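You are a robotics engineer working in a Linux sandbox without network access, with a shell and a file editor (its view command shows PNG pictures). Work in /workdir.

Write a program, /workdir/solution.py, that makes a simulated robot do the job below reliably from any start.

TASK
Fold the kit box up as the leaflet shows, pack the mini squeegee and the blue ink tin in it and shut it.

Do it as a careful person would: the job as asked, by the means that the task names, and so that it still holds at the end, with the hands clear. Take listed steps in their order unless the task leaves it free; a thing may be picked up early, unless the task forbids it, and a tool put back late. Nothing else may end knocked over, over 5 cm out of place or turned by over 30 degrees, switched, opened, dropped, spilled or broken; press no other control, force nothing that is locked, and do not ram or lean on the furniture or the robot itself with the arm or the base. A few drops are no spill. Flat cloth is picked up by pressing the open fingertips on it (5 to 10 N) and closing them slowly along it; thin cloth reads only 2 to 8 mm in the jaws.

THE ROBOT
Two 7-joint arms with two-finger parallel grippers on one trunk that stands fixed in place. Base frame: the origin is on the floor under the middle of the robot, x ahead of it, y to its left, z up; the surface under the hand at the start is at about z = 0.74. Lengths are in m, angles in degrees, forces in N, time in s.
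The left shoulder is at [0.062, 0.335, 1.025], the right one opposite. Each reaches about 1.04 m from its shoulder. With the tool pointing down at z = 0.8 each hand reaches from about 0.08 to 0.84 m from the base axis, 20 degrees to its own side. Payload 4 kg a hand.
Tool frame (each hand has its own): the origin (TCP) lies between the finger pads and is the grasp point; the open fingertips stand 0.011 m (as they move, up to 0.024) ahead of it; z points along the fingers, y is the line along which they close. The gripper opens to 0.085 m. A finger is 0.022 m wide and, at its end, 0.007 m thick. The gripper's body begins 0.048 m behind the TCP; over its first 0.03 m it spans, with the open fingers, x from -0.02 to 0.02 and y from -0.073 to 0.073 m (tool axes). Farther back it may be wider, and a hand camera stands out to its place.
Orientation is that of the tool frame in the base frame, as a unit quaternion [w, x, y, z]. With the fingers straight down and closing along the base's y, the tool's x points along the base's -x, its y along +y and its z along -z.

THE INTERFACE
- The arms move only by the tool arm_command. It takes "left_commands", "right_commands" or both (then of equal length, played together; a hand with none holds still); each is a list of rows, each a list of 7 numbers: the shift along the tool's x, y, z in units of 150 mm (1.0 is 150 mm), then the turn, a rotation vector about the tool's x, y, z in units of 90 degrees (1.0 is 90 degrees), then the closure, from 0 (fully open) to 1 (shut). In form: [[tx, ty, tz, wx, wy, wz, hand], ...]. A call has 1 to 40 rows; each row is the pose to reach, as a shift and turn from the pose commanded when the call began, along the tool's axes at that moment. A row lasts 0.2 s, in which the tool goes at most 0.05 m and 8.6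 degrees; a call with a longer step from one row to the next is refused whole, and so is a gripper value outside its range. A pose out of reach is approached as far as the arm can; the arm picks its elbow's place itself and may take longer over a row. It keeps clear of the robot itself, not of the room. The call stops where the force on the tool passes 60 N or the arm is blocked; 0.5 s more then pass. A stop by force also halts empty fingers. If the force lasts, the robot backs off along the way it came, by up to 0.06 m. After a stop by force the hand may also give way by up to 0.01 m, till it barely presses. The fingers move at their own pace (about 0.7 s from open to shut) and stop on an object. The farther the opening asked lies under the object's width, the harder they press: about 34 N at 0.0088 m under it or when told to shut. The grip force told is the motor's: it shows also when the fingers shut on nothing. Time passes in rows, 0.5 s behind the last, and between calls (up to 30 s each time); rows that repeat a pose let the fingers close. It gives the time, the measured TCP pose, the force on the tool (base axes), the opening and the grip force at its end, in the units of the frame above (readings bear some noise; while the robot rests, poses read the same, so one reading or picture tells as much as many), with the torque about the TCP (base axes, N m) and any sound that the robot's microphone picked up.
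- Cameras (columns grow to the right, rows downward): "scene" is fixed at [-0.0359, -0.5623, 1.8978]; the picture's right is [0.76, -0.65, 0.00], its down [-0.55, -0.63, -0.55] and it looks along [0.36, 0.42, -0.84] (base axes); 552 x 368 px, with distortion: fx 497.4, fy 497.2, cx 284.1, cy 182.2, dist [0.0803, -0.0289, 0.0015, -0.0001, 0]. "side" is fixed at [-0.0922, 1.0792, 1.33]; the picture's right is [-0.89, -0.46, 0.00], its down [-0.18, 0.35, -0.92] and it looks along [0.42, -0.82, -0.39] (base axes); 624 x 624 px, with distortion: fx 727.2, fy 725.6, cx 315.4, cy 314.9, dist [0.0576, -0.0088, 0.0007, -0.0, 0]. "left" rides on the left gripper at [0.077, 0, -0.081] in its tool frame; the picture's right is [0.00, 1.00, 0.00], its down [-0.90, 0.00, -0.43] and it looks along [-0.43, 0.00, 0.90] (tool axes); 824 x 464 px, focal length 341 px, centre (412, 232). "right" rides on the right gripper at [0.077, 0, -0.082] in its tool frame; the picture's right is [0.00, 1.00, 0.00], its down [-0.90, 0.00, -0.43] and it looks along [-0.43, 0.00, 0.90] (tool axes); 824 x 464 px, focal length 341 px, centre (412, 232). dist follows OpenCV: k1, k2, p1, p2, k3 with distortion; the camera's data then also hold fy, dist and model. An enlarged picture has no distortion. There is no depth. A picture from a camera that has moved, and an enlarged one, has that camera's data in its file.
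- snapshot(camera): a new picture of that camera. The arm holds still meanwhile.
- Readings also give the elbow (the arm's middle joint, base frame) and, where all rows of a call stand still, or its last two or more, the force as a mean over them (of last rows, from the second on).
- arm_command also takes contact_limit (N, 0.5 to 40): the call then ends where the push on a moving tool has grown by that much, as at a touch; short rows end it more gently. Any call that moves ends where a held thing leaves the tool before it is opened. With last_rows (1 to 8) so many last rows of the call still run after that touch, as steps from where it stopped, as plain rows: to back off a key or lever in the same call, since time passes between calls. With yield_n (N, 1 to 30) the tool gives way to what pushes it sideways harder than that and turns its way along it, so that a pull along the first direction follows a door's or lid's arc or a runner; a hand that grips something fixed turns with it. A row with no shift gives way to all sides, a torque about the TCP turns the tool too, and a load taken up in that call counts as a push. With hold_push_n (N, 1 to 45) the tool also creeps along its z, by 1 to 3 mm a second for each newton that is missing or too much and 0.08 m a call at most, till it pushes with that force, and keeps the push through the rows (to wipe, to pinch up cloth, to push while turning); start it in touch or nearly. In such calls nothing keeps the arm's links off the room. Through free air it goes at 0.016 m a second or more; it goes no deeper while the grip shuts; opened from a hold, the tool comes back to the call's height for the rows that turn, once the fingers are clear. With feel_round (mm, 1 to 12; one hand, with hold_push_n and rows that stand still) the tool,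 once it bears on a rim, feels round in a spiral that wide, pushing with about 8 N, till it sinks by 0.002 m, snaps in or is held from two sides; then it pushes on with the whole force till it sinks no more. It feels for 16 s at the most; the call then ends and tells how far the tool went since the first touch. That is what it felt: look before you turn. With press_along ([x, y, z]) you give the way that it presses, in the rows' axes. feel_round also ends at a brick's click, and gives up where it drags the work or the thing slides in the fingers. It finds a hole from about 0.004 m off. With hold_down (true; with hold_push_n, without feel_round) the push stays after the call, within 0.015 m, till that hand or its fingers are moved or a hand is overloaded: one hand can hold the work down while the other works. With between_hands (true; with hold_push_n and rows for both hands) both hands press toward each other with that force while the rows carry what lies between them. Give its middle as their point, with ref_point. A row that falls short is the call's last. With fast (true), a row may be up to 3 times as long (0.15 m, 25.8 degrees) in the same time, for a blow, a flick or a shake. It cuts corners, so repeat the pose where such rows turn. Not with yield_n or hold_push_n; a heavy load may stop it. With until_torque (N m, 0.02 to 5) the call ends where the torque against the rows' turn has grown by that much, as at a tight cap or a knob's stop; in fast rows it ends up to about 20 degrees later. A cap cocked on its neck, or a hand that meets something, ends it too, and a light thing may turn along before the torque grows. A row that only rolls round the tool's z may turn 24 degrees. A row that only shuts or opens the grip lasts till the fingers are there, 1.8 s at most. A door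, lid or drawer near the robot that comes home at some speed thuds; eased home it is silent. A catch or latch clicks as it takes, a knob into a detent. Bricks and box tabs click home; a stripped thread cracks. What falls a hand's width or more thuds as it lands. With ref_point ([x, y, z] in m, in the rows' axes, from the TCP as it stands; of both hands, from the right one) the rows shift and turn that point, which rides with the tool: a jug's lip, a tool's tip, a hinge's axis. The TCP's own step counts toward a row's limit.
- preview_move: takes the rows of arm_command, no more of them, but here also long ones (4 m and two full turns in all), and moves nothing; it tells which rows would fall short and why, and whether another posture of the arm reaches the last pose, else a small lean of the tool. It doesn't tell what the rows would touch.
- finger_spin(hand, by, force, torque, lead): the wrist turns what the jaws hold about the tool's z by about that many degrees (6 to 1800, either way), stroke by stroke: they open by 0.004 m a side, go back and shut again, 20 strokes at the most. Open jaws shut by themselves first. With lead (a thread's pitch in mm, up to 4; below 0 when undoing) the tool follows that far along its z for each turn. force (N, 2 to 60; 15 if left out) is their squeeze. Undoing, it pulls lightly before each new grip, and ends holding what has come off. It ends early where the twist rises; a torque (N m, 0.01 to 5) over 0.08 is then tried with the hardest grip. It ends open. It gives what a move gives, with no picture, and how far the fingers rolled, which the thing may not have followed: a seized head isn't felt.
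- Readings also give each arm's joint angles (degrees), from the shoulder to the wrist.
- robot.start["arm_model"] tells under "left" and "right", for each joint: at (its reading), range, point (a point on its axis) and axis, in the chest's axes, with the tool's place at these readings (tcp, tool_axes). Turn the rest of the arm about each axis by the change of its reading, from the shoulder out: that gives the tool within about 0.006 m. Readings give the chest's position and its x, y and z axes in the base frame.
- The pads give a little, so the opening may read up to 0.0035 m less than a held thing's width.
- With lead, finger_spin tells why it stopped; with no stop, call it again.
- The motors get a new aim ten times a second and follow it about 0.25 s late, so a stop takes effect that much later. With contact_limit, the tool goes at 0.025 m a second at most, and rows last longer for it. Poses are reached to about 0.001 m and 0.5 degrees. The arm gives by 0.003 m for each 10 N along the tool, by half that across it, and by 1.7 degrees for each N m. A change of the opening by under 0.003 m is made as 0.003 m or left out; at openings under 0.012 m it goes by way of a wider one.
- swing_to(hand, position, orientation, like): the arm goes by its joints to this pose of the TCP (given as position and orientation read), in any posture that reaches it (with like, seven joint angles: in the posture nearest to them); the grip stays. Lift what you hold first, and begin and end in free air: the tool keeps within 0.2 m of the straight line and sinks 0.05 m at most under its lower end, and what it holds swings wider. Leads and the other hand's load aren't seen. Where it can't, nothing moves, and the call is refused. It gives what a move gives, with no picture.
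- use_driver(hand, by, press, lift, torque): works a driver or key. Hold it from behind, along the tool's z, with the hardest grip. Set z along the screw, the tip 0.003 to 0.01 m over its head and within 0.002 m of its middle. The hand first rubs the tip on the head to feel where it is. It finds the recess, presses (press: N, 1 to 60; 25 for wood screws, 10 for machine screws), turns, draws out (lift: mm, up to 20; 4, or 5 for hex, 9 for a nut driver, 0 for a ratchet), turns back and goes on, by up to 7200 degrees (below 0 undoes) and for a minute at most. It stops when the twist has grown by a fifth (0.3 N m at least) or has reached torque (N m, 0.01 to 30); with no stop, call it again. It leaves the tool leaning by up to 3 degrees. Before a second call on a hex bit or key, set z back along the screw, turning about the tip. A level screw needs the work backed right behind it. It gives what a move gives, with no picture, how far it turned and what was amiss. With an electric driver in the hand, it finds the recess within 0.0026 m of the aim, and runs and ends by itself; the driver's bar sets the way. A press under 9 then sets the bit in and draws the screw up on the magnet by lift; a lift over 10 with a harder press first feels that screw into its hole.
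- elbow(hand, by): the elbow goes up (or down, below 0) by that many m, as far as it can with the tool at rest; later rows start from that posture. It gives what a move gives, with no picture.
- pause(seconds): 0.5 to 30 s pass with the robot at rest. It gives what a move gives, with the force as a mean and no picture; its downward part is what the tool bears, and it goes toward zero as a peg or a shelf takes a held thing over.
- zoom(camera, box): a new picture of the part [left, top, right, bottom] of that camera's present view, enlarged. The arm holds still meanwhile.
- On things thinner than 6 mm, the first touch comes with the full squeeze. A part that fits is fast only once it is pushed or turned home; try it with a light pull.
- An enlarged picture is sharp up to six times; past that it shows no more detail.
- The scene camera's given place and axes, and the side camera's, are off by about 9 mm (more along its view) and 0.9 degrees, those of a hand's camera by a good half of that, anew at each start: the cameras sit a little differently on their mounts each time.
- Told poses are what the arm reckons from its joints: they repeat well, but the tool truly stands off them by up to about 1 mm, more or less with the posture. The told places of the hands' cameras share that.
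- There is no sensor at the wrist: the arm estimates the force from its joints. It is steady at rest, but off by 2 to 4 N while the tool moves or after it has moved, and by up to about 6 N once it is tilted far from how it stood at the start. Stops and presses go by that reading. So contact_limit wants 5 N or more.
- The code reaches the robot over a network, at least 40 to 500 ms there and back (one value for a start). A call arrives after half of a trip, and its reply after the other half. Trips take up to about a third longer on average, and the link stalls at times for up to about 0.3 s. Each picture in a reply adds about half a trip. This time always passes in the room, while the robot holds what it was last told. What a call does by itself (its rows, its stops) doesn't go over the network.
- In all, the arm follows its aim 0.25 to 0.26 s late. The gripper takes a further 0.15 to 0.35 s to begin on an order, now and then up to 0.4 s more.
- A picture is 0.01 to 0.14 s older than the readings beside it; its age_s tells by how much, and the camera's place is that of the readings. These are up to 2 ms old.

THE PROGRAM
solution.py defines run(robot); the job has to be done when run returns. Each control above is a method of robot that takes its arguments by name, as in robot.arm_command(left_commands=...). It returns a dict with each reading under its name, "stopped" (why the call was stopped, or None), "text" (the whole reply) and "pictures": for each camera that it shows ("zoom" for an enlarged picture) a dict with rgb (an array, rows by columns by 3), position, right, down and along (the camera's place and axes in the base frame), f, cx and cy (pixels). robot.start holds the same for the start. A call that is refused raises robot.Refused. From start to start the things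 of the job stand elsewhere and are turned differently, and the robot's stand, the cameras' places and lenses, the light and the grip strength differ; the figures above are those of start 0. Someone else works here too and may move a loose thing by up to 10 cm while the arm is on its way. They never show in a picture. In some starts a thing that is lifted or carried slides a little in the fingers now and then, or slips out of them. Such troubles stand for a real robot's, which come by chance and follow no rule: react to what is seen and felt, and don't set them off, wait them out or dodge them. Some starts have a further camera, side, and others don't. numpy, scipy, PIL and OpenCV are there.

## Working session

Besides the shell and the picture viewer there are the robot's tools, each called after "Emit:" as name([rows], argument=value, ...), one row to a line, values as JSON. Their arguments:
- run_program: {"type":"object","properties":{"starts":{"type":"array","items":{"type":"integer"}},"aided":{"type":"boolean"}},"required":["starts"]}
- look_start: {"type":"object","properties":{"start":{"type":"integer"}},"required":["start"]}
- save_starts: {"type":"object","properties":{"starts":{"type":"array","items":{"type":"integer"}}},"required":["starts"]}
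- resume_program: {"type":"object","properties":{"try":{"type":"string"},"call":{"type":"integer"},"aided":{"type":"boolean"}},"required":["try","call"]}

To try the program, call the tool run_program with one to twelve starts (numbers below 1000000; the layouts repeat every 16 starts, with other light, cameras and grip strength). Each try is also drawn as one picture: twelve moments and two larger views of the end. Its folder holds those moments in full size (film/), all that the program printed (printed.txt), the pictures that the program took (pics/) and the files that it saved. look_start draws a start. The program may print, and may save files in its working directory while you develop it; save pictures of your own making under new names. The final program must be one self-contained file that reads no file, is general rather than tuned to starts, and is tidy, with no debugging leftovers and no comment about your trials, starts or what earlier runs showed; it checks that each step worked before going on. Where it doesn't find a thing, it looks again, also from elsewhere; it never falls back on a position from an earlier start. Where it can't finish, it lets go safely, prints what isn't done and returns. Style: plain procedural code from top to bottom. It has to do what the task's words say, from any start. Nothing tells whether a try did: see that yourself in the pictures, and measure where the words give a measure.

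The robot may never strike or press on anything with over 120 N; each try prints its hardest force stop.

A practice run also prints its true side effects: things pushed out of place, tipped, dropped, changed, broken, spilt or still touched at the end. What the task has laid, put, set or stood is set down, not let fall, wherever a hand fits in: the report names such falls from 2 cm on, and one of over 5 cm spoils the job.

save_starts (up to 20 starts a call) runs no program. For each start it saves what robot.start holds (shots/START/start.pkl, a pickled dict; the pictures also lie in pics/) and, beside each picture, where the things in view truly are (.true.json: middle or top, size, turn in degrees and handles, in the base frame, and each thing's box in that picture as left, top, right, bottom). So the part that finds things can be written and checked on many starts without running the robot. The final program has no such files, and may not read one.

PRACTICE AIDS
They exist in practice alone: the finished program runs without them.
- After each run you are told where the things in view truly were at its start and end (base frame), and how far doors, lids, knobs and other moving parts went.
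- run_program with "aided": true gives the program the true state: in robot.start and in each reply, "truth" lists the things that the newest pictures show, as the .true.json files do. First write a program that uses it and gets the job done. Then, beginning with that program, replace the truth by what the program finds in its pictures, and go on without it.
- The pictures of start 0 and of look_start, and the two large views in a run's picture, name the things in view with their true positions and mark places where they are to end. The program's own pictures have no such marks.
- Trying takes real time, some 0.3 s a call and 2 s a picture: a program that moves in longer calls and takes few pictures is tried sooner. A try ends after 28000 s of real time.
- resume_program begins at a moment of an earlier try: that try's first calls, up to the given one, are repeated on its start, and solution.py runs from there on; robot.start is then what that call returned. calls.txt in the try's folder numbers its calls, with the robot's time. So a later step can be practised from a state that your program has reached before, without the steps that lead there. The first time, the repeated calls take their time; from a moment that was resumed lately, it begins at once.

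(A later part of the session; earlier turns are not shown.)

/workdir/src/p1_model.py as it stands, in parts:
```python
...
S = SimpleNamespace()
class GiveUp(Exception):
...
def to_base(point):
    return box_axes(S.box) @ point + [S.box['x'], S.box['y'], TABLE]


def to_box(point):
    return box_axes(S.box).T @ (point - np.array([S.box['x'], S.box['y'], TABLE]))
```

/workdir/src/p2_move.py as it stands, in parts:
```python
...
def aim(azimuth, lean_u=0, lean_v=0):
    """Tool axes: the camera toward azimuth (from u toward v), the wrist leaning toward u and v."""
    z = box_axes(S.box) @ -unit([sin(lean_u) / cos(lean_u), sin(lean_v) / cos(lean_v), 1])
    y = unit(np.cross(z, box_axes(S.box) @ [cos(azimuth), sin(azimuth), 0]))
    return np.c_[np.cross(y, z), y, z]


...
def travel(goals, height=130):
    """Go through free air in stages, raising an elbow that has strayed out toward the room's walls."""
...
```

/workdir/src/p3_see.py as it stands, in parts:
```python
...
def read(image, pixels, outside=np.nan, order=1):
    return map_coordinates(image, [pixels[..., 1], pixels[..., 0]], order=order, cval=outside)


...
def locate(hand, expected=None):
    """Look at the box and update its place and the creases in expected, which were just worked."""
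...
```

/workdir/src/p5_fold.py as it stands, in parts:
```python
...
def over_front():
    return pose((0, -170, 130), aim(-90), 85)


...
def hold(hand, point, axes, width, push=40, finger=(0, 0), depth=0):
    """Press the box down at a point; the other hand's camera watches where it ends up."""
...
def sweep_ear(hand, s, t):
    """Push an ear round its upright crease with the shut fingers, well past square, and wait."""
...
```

```bash
cd /workdir; cat src/p5_fold.py
```

```text
# ---------------------------------------------------------------- folding

def over_front():
    return pose((0, -170, 130), aim(-90), 85)


def over_back():
    return pose((0, 170, 130), aim(90), 85)


def over_lid():
    return pose((0, 320, 140), aim(90), 85)


def hold(hand, point, axes, width, push=40, finger=(0, 0), depth=0):
    """Press the box down at a point; the other hand's camera watches where it ends up."""
    def at(rise):
        return pose(np.array(point) + rise * UP, axes, width, finger, depth)
    for _ in range(3):
        travel({hand: at(130 - point[2])})
        locate(other(hand))
        travel({hand: at(18)})
        touch(hand, at(-8))
        if abs(tool(hand)[0][2] - at(0)[0][2]) < 9:
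            press_down(hand, push)
            locate(other(hand))
            if np.linalg.norm(tool(hand)[0] - at(0)[0]) < 16:
                return
    raise GiveUp('no hold on the card')


def lift_edge(hand, crease, out, length, axes, first=24):
    """Raise a flat panel to about 70 degrees.

    One finger presses on the cut edge and drags it up by friction; the bent panel then stays
    a little off the table, so the fingertip can get under it and sweep it up.
    """
    def at(distance, height):
        return pose((*(np.array(crease) + np.array(out) * distance), height), axes, 70, out)

    def distance_now():
        return (fingertip(hand, 70, out)[:2] - crease) @ out

    travel({hand: at(length + 5, 18)})
    touch(hand, at(length + 5, -6), 6, 2)
    floor = fingertip(hand, 70, out)[2] - 0.3
    move({hand: [at(length + 3, floor), at(length - 6.5, floor)]}, 4)
    edge = distance_now() - length
    lag = np.clip((6.5 + edge) * 9 / max(force(hand)[:2] @ out, 1), 6, 11)
    move({hand: [at(edge + (length - lag) * cos(a), floor + length * sin(a)) for a in np.linspace(0, first, 7)]}, 7)
    edge = np.clip(distance_now() - length * cos(first), edge - 1.5, edge)
    under = [at(length + 3, floor + length * sin(first - 4)), at(length + 5, floor + 1), at(edge + length - 5, floor + 1)]
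    sweep = [at(edge + (length - np.interp(a, [10, 40], [5, 3])) * cos(a), floor + length * sin(a) - 5)
             for a in range(10, 71, 5)]
    move({hand: under + sweep}, 7)


def overbend(hand, name, crease, out, length, radius, peak, dwell):
    """Bend a side panel far past upright and keep it there, so that it springs back upright."""
    axes = aim(90, 4 * out[0])

    def at(angle, gap=0):
        distance = radius * cos(angle) + 1.5 * sin(angle)
        height = 1.5 + (radius + gap) * sin(angle) - 1.5 * cos(angle) + 0.6 * gap
        return pose((*(np.array(crease) + np.array(out) * distance), height), axes, 70, out)

    def angle_now():
        point = fingertip(hand, 70, out)
        distance, height = (point[:2] - crease) @ out, point[2] - 1.5
        return np.degrees(np.arctan2(height, distance) + np.arcsin(1.5 / np.hypot(distance, height)))

    if S.box.get(name, 0) < 35:
        lift_edge(hand, crease, out, length, axes)
    else:
        travel({hand: at(S.box[name] - 25)})
        move({hand: [at(a) for a in np.arange(S.box[name] - 20, 90, 8)] + [at(90)]}, 7)
    asked = peak + 4
    move({hand: [at(a) for a in np.linspace(90, asked, 10)]}, 7)
    for _ in range(3):
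        if angle_now() > peak - 2 or force(hand)[2] > 24:
            break
        asked += min(10, 1.8 * (peak - angle_now()))
        move({hand: [at(asked)]}, 3)
    wait(dwell)
    move({hand: [at(a, 4) for a in np.linspace(peak, 80, 6)] + [at(55, 10)]}, 15)


def raise_sides():
    travel({S.front: over_front(), S.rear: over_back()})
    for s in (-1, 1):
        hold(S.front, (-22 * s, -48, 3), aim(-90, 0, -40), 42)
        for attempt in range(4):
            overbend(S.rear, ('side', s), (86.4 * s, 30), (s, 0), 58.3, 44, 154 + attempt, 14)
            travel({S.rear: over_back()})
            locate(S.rear, {('side', s): 89, ('ear', s, 1): -38, ('ear', s, -1): -38})
            if 93 - 2 * attempt < S.box['side', s] < 105:
                break
        else:
            raise GiveUp('a side does not stay up')


def sweep_ear(hand, s, t):
    """Push an ear round its upright crease with the shut fingers, well past square, and wait."""
    def at(angle, height=10, gap=0):
        normal, along = np.array([s * cos(angle), t * sin(angle)]), np.array([-s * sin(angle), t * cos(angle)])
        half = max(abs(normal) @ [12.5, 7.5], abs(normal) @ [6.5, 11])
        point = np.array([87 * s, 68.3 * t]) + 48 * along + (half + 1.5 + gap) * normal
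        lean = (12 * s * np.clip(1.5 * cos(angle), -1, 1), t * np.interp(angle, [-20, 90], [3, 10]))
        return pose((*point, height), aim(90 * t, *lean))

    start = min(S.box['ear', s, t], -10) - 24
    travel({hand: at(start, 18, 8)}, 100)
    move({hand: [at(a) for a in np.linspace(start, 150, 21)]}, 10)
    wait(10)
    move({hand: [at(a) for a in np.linspace(150, 70, 8)] + [at(70, 100)]}, 15)


def fold_ears():
    for hand, t, viewpoint in ((S.rear, 1, over_back), (S.front, -1, over_front)):
        if hand == S.front:
            travel({hand: over_front()})
            hold(S.rear, (0, 35, 3), aim(180, 0, 35), 0, 35)
        todo = (1, -1)
        for _ in range(3):
            for s in todo:
                sweep_ear(hand, s, t)
            travel({hand: viewpoint()})
            locate(hand, {('ear', s, t): 86 for s in todo})
            todo = [s for s in todo if S.box['ear', s, t] < 45]
            if not todo:
                break
        else:
            raise GiveUp('an ear does not stay in')


def inner_wall_point(front, inner, distance, behind=0):
    """A point of the inner wall, with the front wall and the inner wall at these slopes."""
    top = (front + inner) / 2
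    v = 71.6 + 58.3 * cos(front) + 6.7 * cos(top) + distance * cos(inner) + behind * sin(inner)
    w = 1.5 + 58.3 * sin(front) + 6.7 * sin(top) + distance * sin(inner) - behind * cos(inner)
    return np.array([0, -v, w])


def raise_front():
    """Lift the inner wall, pinch it and carry it up, so that the front wall follows."""
    hand, out = S.front, (0, -1)
    for _ in range(4):
        lift_edge(hand, (0, -133.3), out, 59.5, aim(0, 0, -4), 36)
        move({hand: [pose((0, -133.3 - d, w), aim(0, 0, -4), 70, out) for d, w in ((10, 48), (3, 42))]}, 7)
        for width in (70, 55, 40, 25, 12):
            move({hand: [pose(inner_wall_point(0, 90, 36, 1.5), aim(0), width, out)] * 2})
        move({hand: [pose(inner_wall_point(0, 90, 36), aim(0))] * 5})
        if opening(hand) > 1.2:
            move({hand: [pose(inner_wall_point(a, 90, 36), aim(0)) for a in range(5, 91, 5)]}, 10)
            wait(5)
            move({hand: [pose(inner_wall_point(a, 90, 36), aim(0)) for a in range(85, 59, -5)]}, 10)
        move({hand: [shifted(hand, 0, 60)]})
        move({hand: [shifted(hand, 45)]})
        travel({hand: pose((0, -190, 170), aim(0), 85)}, 160)
        locate(hand, {'front': 48, 'top': 8, 'inner': 20})
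        if S.box['front'] > 25:
            return
    raise GiveUp('the front wall does not come up')


def press_wall_top():
    """Bear on the wall's top with the other hand and ease the jaws, so that the inner wall can sink."""
    axes = aim(180, -35)
    travel({S.rear: pose((-100, 20, 100), axes)})
    move({S.rear: [pose((-100, -67, 90), axes), pose((-60, -67, 76), axes)]})
    touch(S.rear, pose((-60, -67, 48), axes), 8)
    press_down(S.rear, 40)
    for width in (11, 11, 12, 13, 15, 18, 11, 12):
        move({S.front: [shifted(S.front, 0, width)]})
        move({S.front: [shifted(S.front, 0, 0)]})
        if S.clicks > 1:
            break


def roll_inner_wall():
    """Push the inner wall over and down, and press its tabs home.

    The tabs drag on the floor of the box; rocking the shut jaws walks them up to their slots.
    """
    hand = S.front

    def at(point, lean, width, depth=0):
        return pose(point, aim(0, 0, -lean), width, (0, 1), depth)

    def pinch(inner, lean, extra=0):
        reach = np.interp(lean, [-12, 0, 25], [37, 32, 30])
        v = -64.9 + reach * sin(inner - 90) - 1.5 * cos(inner - 90)
        w = 59.8 + reach * cos(inner - 90) + 1.5 * sin(inner - 90)
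        width = (v + 73.1) / cos(lean) if lean > 0 else (v + 73.1) * cos(lean) - (60 - w) * sin(lean)
        return at((0, v, w), lean, width + extra)

    def squeeze(inner, lean):
        return (*pinch(inner, lean)[:2], 0)

    travel({hand: at((0, -150, 95), 30, 85, 6.5)})
    move({hand: [at(inner_wall_point(front, inner, 30, 1.5), 30, 85, np.interp(inner, [140, 170], [6.5, 0]))
                 for front, inner in ((50, 75), (62, 95), (72, 115), (80, 135), (85, 155), (88, 170), (89, 180))]}, 7)
    move({hand: [pinch(180, 30, extra) for extra in (35, 30, 25, 20, 15, 10, 5, 0, 0, 0)]}, 7)
    move({hand: [pinch(inner, lean) for inner, lean in ((190, 29), (200, 25), (210, 20), (220, 13), (230, 4),
                                                        (238, -5), (245, -12)) for _ in range(2)]}, 4, 3)
    move({hand: [squeeze(255, -12)] * 3})
    S.clicks = 0
    for _ in range(4):
        move({hand: [squeeze(270, lean) for lean in (3, 3, -12, -12, 3, 3, -12, -12, 3, 3, 0)]}, 4, 3)
        for _ in range(8):
            if S.clicks > 1 or force(hand)[2] > 27:
                break
            move({hand: [shifted(hand, -3)]})
        move({hand: [squeeze(270, 0)]}, 6)
        if S.clicks > 1:
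            break
    else:
        press_wall_top()
    move({hand: [shifted(hand, 0, 34)] * 2})
    move({hand: [shifted(hand, 70)]})
    if not S.clicks:
        raise GiveUp('the tabs of the inner wall do not click into their slots')


def fold_front():
    """Raise the front wall, roll the inner wall in, and press on the top to seat the tabs fully."""
    raise_front()
    roll_inner_wall()
    S.box.update({'front': 90, 'top': 90, 'inner': 90})
    travel({S.front: pose((0, -67, 72), aim(0))}, 72)
    touch(S.front, pose((0, -67, 48), aim(0)), 25)
    travel({S.front: over_front()})
    locate(S.front)


def raise_wings():
    travel({S.rear: over_lid()})
    for s in (-1, 1):
        hold(S.front, (-22 * s, 158, 3), aim(-90, 0, -28), 42)
        for attempt in range(4):
            overbend(S.rear, ('wing', s), (82 * s, 218), (s, 0), 49, 38, 157 + 2 * attempt, 10)
            travel({S.rear: over_lid()})
            locate(S.rear, {('wing', s): 96})
            if 92 < S.box['wing', s] < 120:
                break
        else:
            raise GiveUp('a wing of the lid does not stay up')


def raise_flap():
    """Fold the flap only just past square: its spring is what keeps the lid shut."""
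    hold(S.front, (0, 30, 3), aim(-90, 0, -15), 42)
    for _ in range(4):
        def at(distance, height):
            return pose((0, 262.6 + distance, height), aim(0, 0, 4), 70, (0, 1))
        lift_edge(S.rear, (0, 262.6), (0, 1), 49.4, aim(0, 0, 4))
        move({S.rear: [at(8, 40), at(-2, 38), at(-8, 38)]}, 7)
        wait(3)
        move({S.rear: [at(1, 40), at(20, 40), at(45, 40), at(45, 80)]}, 15)
        travel({S.rear: over_lid()})
        locate(S.rear, {'flap': 58})
        if S.box['flap'] > 40:
            return
    raise GiveUp('the flap of the lid does not stay up')
```

```bash
cd /workdir; cat src/p1_model.py src/p2_move.py
```

```text
"""Fold the kit box, pack the mini squeegee and the blue ink tin, and shut the lid.

Lengths are in mm, angles in degrees, forces in N. Most moves are given in the box's frame:
u across the box and away from the robot, v from the front wall toward the lid, w up from the
table. The frame is mirrored where the lid lies to the right, so the same moves serve both ways.
"""
import re
from types import SimpleNamespace

import cv2
import numpy as np
from scipy.ndimage import map_coordinates
from scipy.optimize import least_squares
from scipy.spatial.transform import Rotation

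TABLE = 740.0
HANDS = ('left', 'right')
SQUEEGEE, TIN = 'mini squeegee', 'blue ink tin'
ITEMS = {SQUEEGEE: (90, 42, 16), TIN: (52, 52, 17)}
UP = np.array([0.0, 0.0, 1.0])
S = SimpleNamespace()


class GiveUp(Exception):
    pass


def cos(angle):
    return np.cos(np.radians(angle))


def sin(angle):
    return np.sin(np.radians(angle))


def unit(vector):
    vector = np.asarray(vector, float)
    return vector / np.maximum(np.linalg.norm(vector, axis=-1, keepdims=True), 1e-9)


def heading(azimuth):
    return np.array([cos(azimuth), sin(azimuth)])


def turn(axis, angle):
    return Rotation.from_rotvec(unit(axis) * np.radians(angle)).as_matrix()


# ---------------------------------------------------------------- the box

def band(half, v0, v1):
    return [(-half, v0), (half, v0), (half, v1), (-half, v1)]


def box_panels():
    """Each panel of the flat blank: its parent, a point of its crease, its way out, its outline."""
    tabs = [(80.3, -192.8), (63, -192.8), (63, -195.8), (31, -195.8), (31, -192.8)]
    panels = {
        'base': (None, (0, 0), (1, 0), band(86.4, -71.6, 71.6)),
        'front': ('base', (0, -71.6), (0, -1), band(86.5, -71.6, -129.9)),
        'top': ('front', (0, -129.9), (0, -1), band(85.5, -129.9, -136.6)),
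        'inner': ('top', (0, -136.6), (0, -1),
                  [(-85, -136.6), (85, -136.6)] + tabs + [(-u, v) for u, v in tabs[::-1]]),
        'back': ('base', (0, 71.6), (0, 1), band(85.8, 71.6, 129.6)),
        'lid': ('back', (0, 129.6), (0, 1), band(82, 129.6, 262.6)),
        'flap': ('lid', (0, 262.6), (0, 1), [(-77.3, 262.6), (77.3, 262.6), (65, 312), (-65, 312)]),
    }
    side = [(86.4, -68.3), (144.3, -68.3), (144.3, 68.3), (86.4, 68.3)]
    ear = [(89, 68.3), (142.6, 68.3), (142.6, 108), (132.5, 127.8), (89, 127.8)]
    wing = [(82, 134.5), (91, 137), (102, 144.5), (113, 156.5), (122.5, 171.5), (131.6, 191), (131.6, 236.5), (82, 255.8)]
    for s in (-1, 1):
        panels['side', s] = ('base', (s * 86.4, 0), (s, 0), [(s * u, v) for u, v in side])
        panels['wing', s] = ('lid', (s * 82, 0), (s, 0), [(s * u, v) for u, v in wing])
        for t in (-1, 1):
            panels['ear', s, t] = (('side', s), (0, t * 68.3), (0, t), [(s * u, t * v) for u, v in ear])
    return panels


PANELS = box_panels()


def outline_samples():
    """Points along all panel edges in the middle of the card: panel numbers, points, directions."""
    owners, points, ways = [], [], []
    for number, (_, _, _, outline) in enumerate(PANELS.values()):
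        corners = np.array([(u, v, 1.5) for u, v in outline])
        for a, b in zip(corners, np.roll(corners, -1, 0)):
            count = int(np.linalg.norm(b - a) / 6)
            for k in range(count):
                owners.append(number)
                points.append(a + (b - a) * (k + 0.5) / count)
                ways.append(unit(b - a))
    return np.array(owners), np.array(points), np.array(ways)


OWNERS, SAMPLES, WAYS = outline_samples()


def box_axes(box):
    return turn(UP, box['yaw']) @ np.diag([1, box['mirror'], 1])


def panel_places(box):
    """For each panel, the turn and shift from the flat blank to the base frame."""
    places = {None: (box_axes(box), np.array([box['x'], box['y'], TABLE]))}
    for name, (parent, crease, out, _) in PANELS.items():
        axes, origin = places[parent]
        if box.get(name):
            fold, pivot = turn([out[1], -out[0], 0], box[name]), np.array([*crease, 1.5])
            axes, origin = axes @ fold, axes @ (pivot - fold @ pivot) + origin
        places[name] = (axes, origin)
    return [places[name] for name in PANELS]


def placed(box, owners, points):
    axes, origins = map(np.array, zip(*panel_places(box)))
    return np.einsum('nij,nj->ni', axes[owners], points) + origins[owners]


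def panel_faces(box):
    """Both faces of every panel as polygons in the base frame."""
    return [np.array([(u, v, w) for u, v in panel[3]]) @ axes.T + origin
            for panel, (axes, origin) in zip(PANELS.values(), panel_places(box)) for w in (0, 1.5, 3)]


def to_base(point):
    return box_axes(S.box) @ point + [S.box['x'], S.box['y'], TABLE]


def to_box(point):
    return box_axes(S.box).T @ (point - np.array([S.box['x'], S.box['y'], TABLE]))


# ---------------------------------------------------------------- moving
# A pose is (TCP position, tool axes, opening).

def note(reply):
    S.reply = reply
    S.clicks += sum(line.count('click') for line in reply['text'].splitlines() if 'heard' in line)


def tool(hand):
    w, x, y, z = S.reply[hand + '_orientation']
    return 1000 * np.array(S.reply[hand + '_position']), Rotation.from_quat([x, y, z, w]).as_matrix()


def opening(hand):
    return 1000 * S.reply[hand + '_gripper_width']


def force(hand):
    return box_axes(S.box).T @ S.reply[hand + '_contact_force']


def other(hand):
    return 'left' if hand == 'right' else 'right'


def tip_length(width):
    """How far the fingertips stand ahead of the TCP at this opening."""
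    return np.sqrt(57 ** 2 - (width / 2 - 5) ** 2) - 33.3


def aim(azimuth, lean_u=0, lean_v=0):
    """Tool axes: the camera toward azimuth (from u toward v), the wrist leaning toward u and v."""
    z = box_axes(S.box) @ -unit([sin(lean_u) / cos(lean_u), sin(lean_v) / cos(lean_v), 1])
    y = unit(np.cross(z, box_axes(S.box) @ [cos(azimuth), sin(azimuth), 0]))
    return np.c_[np.cross(y, z), y, z]


def tip_offset(axes, width, finger, depth=0, back=0):
    side = np.sign(axes[:, 1] @ box_axes(S.box) @ [*finger, 0])
    return axes @ [0, side * (width / 2 + depth), tip_length(width) - back]


def pose(point, axes, width=0, finger=(0, 0), depth=0, back=0):
    """The pose that puts a fingertip on a point of the box's frame.

    finger picks the finger on that side (the middle between both if left out); the point lies
    depth behind its pad's face and back up the finger.
    """
    return to_base(point) - tip_offset(axes, width, finger, depth, back), axes, width


def fingertip(hand, width=0, finger=(0, 0)):
    position, axes = tool(hand)
    return to_box(position + tip_offset(axes, width, finger))


def upright(x, y, height, azimuth=180, width=85):
    """Fingers straight down, their tips this high over a point of the table."""
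    return np.array([x, y, TABLE + height + tip_length(width)]), turn(UP, azimuth) @ np.diag([1, -1, -1]), width


def settle(hand):
    S.aim[hand] = (*tool(hand), S.aim[hand][2])


def shifted(hand, rise=0, width=None):
    position, axes, present = S.aim[hand]
    return position + rise * UP, axes, present if width is None else width


def small_steps(start, way, step, twist):
    path = []
    for (p0, axes0, _), (p1, axes1, width) in zip([start] + way, way):
        spin = Rotation.from_matrix(axes0.T @ axes1).as_rotvec()
        count = int(np.ceil(max(np.linalg.norm(p1 - p0) / step, np.degrees(np.linalg.norm(spin)) / twist, 1)))
        path += [(p0 + (p1 - p0) * k, axes0 @ Rotation.from_rotvec(spin * k).as_matrix(), width)
                 for k in np.arange(1, count + 1) / count]
    return path


def row(start, goal):
    shift = start[1].T @ (goal[0] - start[0]) / 150
    spin = Rotation.from_matrix(start[1].T @ goal[1]).as_rotvec() / (np.pi / 2)
    return [float(value) for value in (*shift, *spin, np.clip(1 - goal[2] / 85, 0, 1))]


def move(ways, step=40, twist=8, **options):
    """Take each hand through its list of poses. True if a touch or a lost item stopped it.

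    A call also ends early where a row falls short, card slips off the fingers or a jolt overloads
    the hand that holds the box down. That hand then presses anew, and the rest follows.
    """
    jolts = 0
    for _ in range(16):
        paths = {hand: small_steps(S.aim[hand], way, step, twist) for hand, way in ways.items()}
        count = min(40, max(len(path) for path in paths.values()))
        parts = {hand: (path + path[-1:] * count)[:count] for hand, path in paths.items()}
        note(S.robot.arm_command(**options, **{
            hand + '_commands': [row(S.aim[hand], goal) for goal in part] for hand, part in parts.items()}))
        stop = S.reply['stopped']
        early = re.search(r'(?:stopped in|out of reach.*?) rows? (\d+)', S.reply['text'])
        done = int(early[1]) if early else count
        for hand, part in parts.items():
            S.aim[hand] = part[done - 1]
            if stop or early or 'hold_push_n' in options:
                settle(hand)
        holders = [hand for hand in S.pressing if hand not in ways and stop and f'({hand} hand)' in stop]
        if holders and jolts < 2:
            settle(holders[0])
            press_down(holders[0], S.pressing[holders[0]])
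            jolts, done = jolts + 1, done - 1
        elif stop and 'left the tool' in stop:
            if S.load:
                return True
            done -= 1
        elif stop and 'contact_limit' in options and 'blocked' not in stop and not holders:
            return True
        elif stop:
            raise GiveUp(stop)
        if all(len(path) <= done for path in paths.values()):
            return False
        ways = {hand: path[done:] or path[-1:] for hand, path in paths.items()}
    raise GiveUp('a pose stays out of reach')


def touch(hand, goal, limit=6, step=3):
    return move({hand: [goal]}, step, contact_limit=limit)


def wait(seconds):
    note(S.robot.pause(seconds=seconds))


def shoulder(hand):
    return np.array([60.0, 335.0 if hand == 'left' else -335.0])


def bearing(hand, point):
    x, y = point[:2] - shoulder(hand)
    return np.degrees(np.arctan2(y, x))


def reaching(hand, point):
    """The lean that keeps the wrist within the arm's reach when the fingers are at this point."""
    x, y = point[:2] - shoulder(hand)
    return turn([-y, x, 0], (np.clip(np.hypot(x, y), 280, 670) - np.hypot(x, y)) / 5.5)


def lean_and_roll(hand, goal, wrist=0):
    """Split a pose's axes into a lean and an azimuth, taken within half a turn of that wrist angle."""
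    position, axes, _ = goal
    lean = unit(np.cross(-UP, axes[:, 2])) * np.arccos(np.clip(-axes[2, 2], -1, 1))
    x = Rotation.from_rotvec(-lean).apply(axes[:, 0])
    lowest = bearing(hand, position) + (-wrist if hand == 'left' else wrist) - 180
    return lean, (np.degrees(np.arctan2(x[1], x[0])) - lowest) % 360 + lowest


def way_over(hand, goal, height):
    """Up to the height, across while the wrist turns, and down to the goal."""
    start = S.aim[hand]
    a, b = [np.r_[end[0][:2], max(end[0][2], TABLE + height + 24)] for end in (start, goal)]
    lean0, roll0 = lean_and_roll(hand, start, S.reply[hand + '_joint angles'][6])
    lean1, roll1 = lean_and_roll(hand, goal)
    turning = abs(roll1 - roll0) + np.degrees(np.linalg.norm(lean1 - lean0))
    count = int(np.ceil(max(np.linalg.norm(b - a) / 40, turning / 8, 3)))
    across = [(a + (b - a) * k, Rotation.from_rotvec(lean0 + (lean1 - lean0) * k).as_matrix()
               @ upright(0, 0, 0, roll0 + (roll1 - roll0) * k)[1], goal[2]) for k in np.arange(1, count + 1) / count]
    return [(a, start[1], start[2])] + across + [goal]


def travel(goals, height=130):
    """Go through free air in stages, raising an elbow that has strayed out toward the room's walls."""
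    for hand in goals:
        if S.pressing.pop(hand, 0):
            move({hand: [shifted(hand, 30)]})
        if np.linalg.norm(tool(hand)[0] - S.aim[hand][0]) > 2.5:
            settle(hand)
    ways = {hand: way_over(hand, goal, height) for hand, goal in goals.items()}
    for first in range(0, max(len(way) for way in ways.values()), 14):
        move({hand: way[first:first + 14] or way[-1:] for hand, way in ways.items()})
        for hand in goals:
            if abs(S.reply[hand + '_elbow'][1]) > 0.45:
                note(S.robot.elbow(hand=hand, by=0.3))


def press_down(hand, push):
    """Bear down where the hand touches, and keep the push while the other hand works."""
    down = [float(value) for value in -S.aim[hand][1].T @ UP]
    move({hand: [S.aim[hand]] * 5}, hold_push_n=push, hold_down=True, press_along=down)
    S.pressing[hand] = push


def stand_by(hand):
    travel({hand: upright(480, 1.3 * shoulder(hand)[1], 220, 90 if hand == 'left' else -90)})
```

```bash
cd /workdir; python3 - <<'EOF'
p='src/p5_fold.py'
s=open(p).read()
old=s[s.index("def fold_ears():"):s.index("def inner_wall_point")]
new='''def fold_ear(hand, s, t, viewpoint):
    """An ear counts as folded only if the box did not give way instead of the crease."""
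    contact = np.array([60 * s, 27 * t, 0])
    for _ in range(3):
        before = to_base(contact)
        sweep_ear(hand, s, t)
        travel({hand: viewpoint()})
        locate(hand, {('ear', s, t): 86})
        yielded = (contact - to_box(before)) @ [0.87 * s, -0.5 * t, 0]
        if S.box['ear', s, t] > 45 and yielded < 4:
            return
    raise GiveUp('an ear does not stay in')


def fold_ears():
    for s in (1, -1):
        fold_ear(S.rear, s, 1, over_back)
    travel({S.front: over_front()})
    hold(S.rear, (0, 35, 3), aim(180, 0, 35), 0, 35)
    for s in (1, -1):
        fold_ear(S.front, s, -1, over_front)


'''
s=s.replace(old,new)
open(p,'w').write(s)
EOF
cat src/p3_see.py
```

```text
# ---------------------------------------------------------------- seeing

MAP_X, MAP_Y = np.arange(120.0, 860, 4), np.arange(-600.0, 700, 4)
MAP = np.dstack(np.meshgrid(MAP_X, MAP_Y, indexing='ij'))
FINGER_SHAPE = np.array([(100, 265), (190, 265), (275, 350), (412, 400), (412, 464), (150, 464), (100, 360)])


def look(hand):
    """A hand camera's view. Its warmth, log(red / blue), is high on card and low on the table."""
    picture = S.robot.snapshot(camera=hand)['pictures'][hand]
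    red, green, blue = cv2.split(cv2.GaussianBlur(picture['rgb'].astype(np.float32), (0, 0), 1) + 4)
    return dict(hand=hand, warmth=np.log(red / blue), redness=np.log(red / green),
                light=np.maximum(red, blue), position=1000 * np.array(picture['position']),
                axes=np.c_[picture['right'], picture['down'], picture['along']],
                f=picture['f'], centre=np.array([picture['cx'], picture['cy']]) - 0.5)


def project(view, points, mounts=None):
    """Pixels and depths of points. A mount is a camera's shift and turn from its told place."""
    mount = (mounts or S.mounts)[view['hand']]
    local = ((points - view['position']) @ view['axes'] - mount[:3]) \
        @ Rotation.from_rotvec(np.radians(mount[3:])).as_matrix()
    depth = np.maximum(local[..., 2], 1)
    return view['centre'] + view['f'] * local[..., :2] / depth[..., None], depth


def read(image, pixels, outside=np.nan, order=1):
    return map_coordinates(image, [pixels[..., 1], pixels[..., 0]], order=order, cval=outside)


def top_view(view, image, grid, height=0, outside=np.nan):
    """The image's values on a level grid of points."""
    points = np.dstack([grid, np.full(grid.shape[:2], TABLE + height)])
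    return read(image, project(view, points)[0], outside)


def learn_card(view):
    """The card's colour in this camera, found by its contrast with the table."""
    middle = MAP[40:140, 60:300]
    warmth, redness = top_view(view, view['warmth'], middle), top_view(view, view['redness'], middle)
    card = abs(warmth - np.nanpercentile(warmth, 25) - 0.8) < 0.2
    if card.sum() < 300:
        return False
    S.card[view['hand']] = dict(warmth=np.median(warmth[card]), redness=np.median(redness[card]))
    return True


def tint(view, kind):
    return view[kind] - S.card[view['hand']][kind]


def kinds(view):
    """1 where the picture shows card, -1 where it shows the table, 0 elsewhere."""
    warmth = tint(view, 'warmth')
    return ((abs(warmth - 0.13) < 0.3) * 1.0 - (warmth < -0.57)) * (view['light'] > 42)


def silhouette(view, box, mounts=None):
    mask = np.zeros(view['warmth'].shape, np.uint8)
    for face in panel_faces(box):
        corners = np.clip(project(view, face, mounts)[0], -1e5, 1e5)
        cv2.fillPoly(mask, [np.round(8 * corners).astype(np.int32)], 1, shift=3)
    return mask


def silhouette_points(view, box, mounts=None):
    """The model's outer edge in a view: panels, points of the blank, pixels, normals and depths."""
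    mask = silhouette(view, box, mounts)
    (pixels, depth), (ahead, _), (above, _) = [
        project(view, placed(box, OWNERS, SAMPLES + step), mounts) for step in (0, WAYS, 1.5 * UP)]
    index = np.tile(np.arange(len(pixels)), 2)
    across = unit(ahead - pixels)[:, ::-1] * [1, -1]
    normal = np.vstack([across, -across])
    face = np.sign(((above - pixels)[index] * normal).sum(1, keepdims=True))
    edge = pixels[index] + face * (above - pixels)[index]
    bare = np.all([read(mask, edge + k * normal, 1, 0) == 0 for k in (2.5, 4, 6, 9)], 0) & (depth[index] > 40)
    index = index[bare]
    return OWNERS[index], SAMPLES[index] + 1.5 * face[bare] * UP, edge[bare], normal[bare], depth[index]


def agreement(views, box, mounts=None):
    """How many points of the model's outer edge the views bear out, and how many they deny."""
    good = bad = 0
    for view in views:
        _, _, edge, normal, _ = silhouette_points(view, box, mounts)
        inside, outside = read(kinds(view), np.array([edge - 4 * normal, edge + 4 * normal]), 0, 0)
        good += ((inside > 0) & (outside < 0)).sum()
        bad += ((inside < 0) | (outside > 0)).sum()
    return good, bad


def edge_matches(view, box, mounts, reach):
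    """Pair points of the model's outer edge with the nearest step from card to table."""
    owners, points, edge, normal, depth = silhouette_points(view, box, mounts)
    steps = np.arange(-reach - 4, reach + 5)
    line = edge[:, None] + steps[:, None] * normal[:, None]
    level, kind = read(tint(view, 'warmth'), line) + 0.38, read(kinds(view), line, 0, 0)
    before, after = level[:, 4:-5], level[:, 5:-4]
    found = (before > 0) & (after <= 0) & (kind[:, :-9] > 0) & (kind[:, 9:] < 0)
    offset = np.where(found, steps[4:-5] + before / np.maximum(before - after, 1e-6), np.inf)
    offset = offset[np.arange(len(offset)), abs(offset).argmin(1)]
    hit = np.isfinite(offset)
    target = edge[hit] + offset[hit, None] * normal[hit]
    return view, owners[hit], points[hit], target, normal[hit] / np.hypot(0.5, 170 / depth[hit, None])


def fit_box(views, box, calibrate=False):
    """Fit the box's place and its bent creases, and if asked the cameras' mounts, to the views."""
    names = ['x', 'y', 'yaw'] + [name for name in PANELS if box.get(name)]
    prior = np.r_[[box[name] for name in names], np.zeros(12 * calibrate)]
    spread = np.r_[20, 20, 5, [3] * (len(names) - 3), np.tile([3, 3, 4, 0.3, 0.3, 0.3], 2 * calibrate)]

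    def unpack(x):
        return {**box, **dict(zip(names, x))}, dict(zip(HANDS, x[-12:].reshape(2, 6))) if calibrate else S.mounts

    def costs(x, matches, scale):
        model, mounts = unpack(x)
        miss = np.concatenate([((project(view, placed(model, owners, points), mounts)[0] - target) * weight).sum(1)
                               for view, owners, points, target, weight in matches])
        return np.r_[np.sign(miss) * scale * np.sqrt(np.log1p((miss / scale) ** 2)), (x - prior) / spread]

    x = prior
    for reach, scale in ((28, 10), (16, 5), (10, 3), (6, 1.5), (5, 1.5)):
        matches = [edge_matches(view, *unpack(x), reach) for view in views]
        x = least_squares(costs, x, args=(matches, scale), x_scale=spread, max_nfev=12).x
    return unpack(x)


def search_box(views, box, span, yaws):
    """The place, within span of the box's, where its panels best cover the card in the views."""
    images = [cv2.GaussianBlur(np.where(kinds(view) < 0, -3, kinds(view)), (0, 0), 3) for view in views]
    middles = np.array([np.r_[np.mean(panel[3], 0), 1.5] for panel in PANELS.values()])
    inner = (SAMPLES + 10 * unit(middles[OWNERS] - SAMPLES))[::5]
    steps = np.arange(-span, span + 1, 12.0)
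    shifts = np.array([(x, y, 0) for x in steps for y in steps])
    best = (-np.inf, box)
    for yaw in yaws:
        points = placed({**box, 'yaw': yaw}, OWNERS[::5], inner) + shifts[:, None]
        score = sum(read(image, project(view, points)[0], 0, 0).sum(1) for view, image in zip(views, images))
        if score.max() > best[0]:
            x, y, _ = shifts[score.argmax()]
            best = (score.max(), {**box, 'x': box['x'] + x, 'y': box['y'] + y, 'yaw': yaw})
    return best[1]


def convincing(views, box, mounts=None):
    good, bad = agreement(views, box, mounts)
    return good >= 25 and good > 2.5 * bad


def bend_seen(view, box, name, expected):
    """The angle of a crease that suits the view best; the expected one where it can't tell."""
    kind = kinds(view)

    def merit(angle):
        return kind[silhouette(view, {**box, name: angle}) > 0].sum() - 8 * abs(angle - expected)
    return max(range(expected + 20, -50, -4), key=merit)


def locate(hand, expected=None):
    """Look at the box and update its place and the creases in expected, which were just worked."""
    expected = expected or {}
    for _ in range(3):
        view = look(hand)
        start = {**S.box, **expected}
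        for search in (False, True):
            box = search_box([view], start, 120, start['yaw'] + np.arange(-30, 31, 5)) if search else start
            for _ in range(2 if expected else 1):
                for name, angle in expected.items():
                    box = {**box, name: bend_seen(view, box, name, angle)}
                box = fit_box([view], box)[0]
            if convincing([view], box):
                S.box = box
                return
        move({hand: [shifted(hand, 70, 85)]})
    raise GiveUp('the box is not to be seen where it was')


def sight(name, views, around, span, floor=0):
    """An item's place (x, y, direction of its length) near a point, if a view shows it whole."""
    length, width, height = ITEMS[name]
    step = 1.0 if span < 200 else 2.0
    steps = np.arange(-span, span, step)
    grid = np.dstack(np.meshgrid(steps + around[0], steps + around[1], indexing='ij'))
    best = (24, None)
    for view in views:
        if name == TIN:
            colour = tint(view, 'warmth') < -1.05
        else:
            colour = (tint(view, 'warmth') > 0.05) & (tint(view, 'redness') > 0.14)
        mask = top_view(view, 1.0 * colour * (view['light'] > 30), grid, floor + height / 2, 0) > 0.5
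        mask = cv2.morphologyEx(np.uint8(mask & (grid[..., 0] > S.edge)), cv2.MORPH_CLOSE, np.ones((3, 3)))
        for contour in cv2.findContours(mask, cv2.RETR_EXTERNAL, cv2.CHAIN_APPROX_SIMPLE)[0]:
            (column, line), (a, b), angle = cv2.minAreaRect(contour)
            misfit = abs(step * max(a, b) - length) + abs(step * min(a, b) - width)
            if name == SQUEEGEE:
                misfit += 30 * max(0, 0.8 - cv2.contourArea(contour) / max(a * b, 1))
            if misfit < best[0]:
                best = (misfit, np.r_[grid[0, 0] + step * np.array([line, column]), (90 * (a > b) - angle) % 180])
    return best[1]


def footprint(box, height=0):
    """The map's cells under those panels of the box that reach above this height."""
    mask = np.zeros(MAP.shape[:2], np.uint8)
    for face in panel_faces(box):
        if face[:, 2].max() > TABLE + height:
            cv2.fillPoly(mask, [np.round((face[:, 1::-1] - MAP[0, 0, ::-1]) / 4).astype(np.int32)], 1)
    return mask > 0


def patches(cells, size):
    """Those of the cells that fill squares of this size."""
    return cv2.morphologyEx(np.uint8(cells), cv2.MORPH_OPEN, np.ones((size, size))) > 0


def distance_from(cells):
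    return 4 * np.minimum(cv2.distanceTransform(np.uint8(~cells), cv2.DIST_L2, 5), 250)


def at_cell(image, points):
    """A map's value at a point, or its least value at several."""
    return read(image, (np.atleast_2d(points)[:, 1::-1] - MAP[0, 0, ::-1]) / 4, 0).min()


def map_table(views):
    """Where the bare table shows, and what has been seen at all, past the open fingers."""
    bare, seen = np.zeros((2, *MAP.shape[:2]), bool)
    for view in views:
        fingers = np.zeros(view['warmth'].shape, np.uint8)
        for side in (-1, 1):
            cv2.fillPoly(fingers, [np.int32(FINGER_SHAPE * [side, 1] + [view['centre'][0], 0])], 1)
        warmth = top_view(view, np.where(fingers, np.nan, tint(view, 'warmth')), MAP)
        bare |= warmth < -0.55
        seen |= np.isfinite(warmth)
    return bare, seen
```

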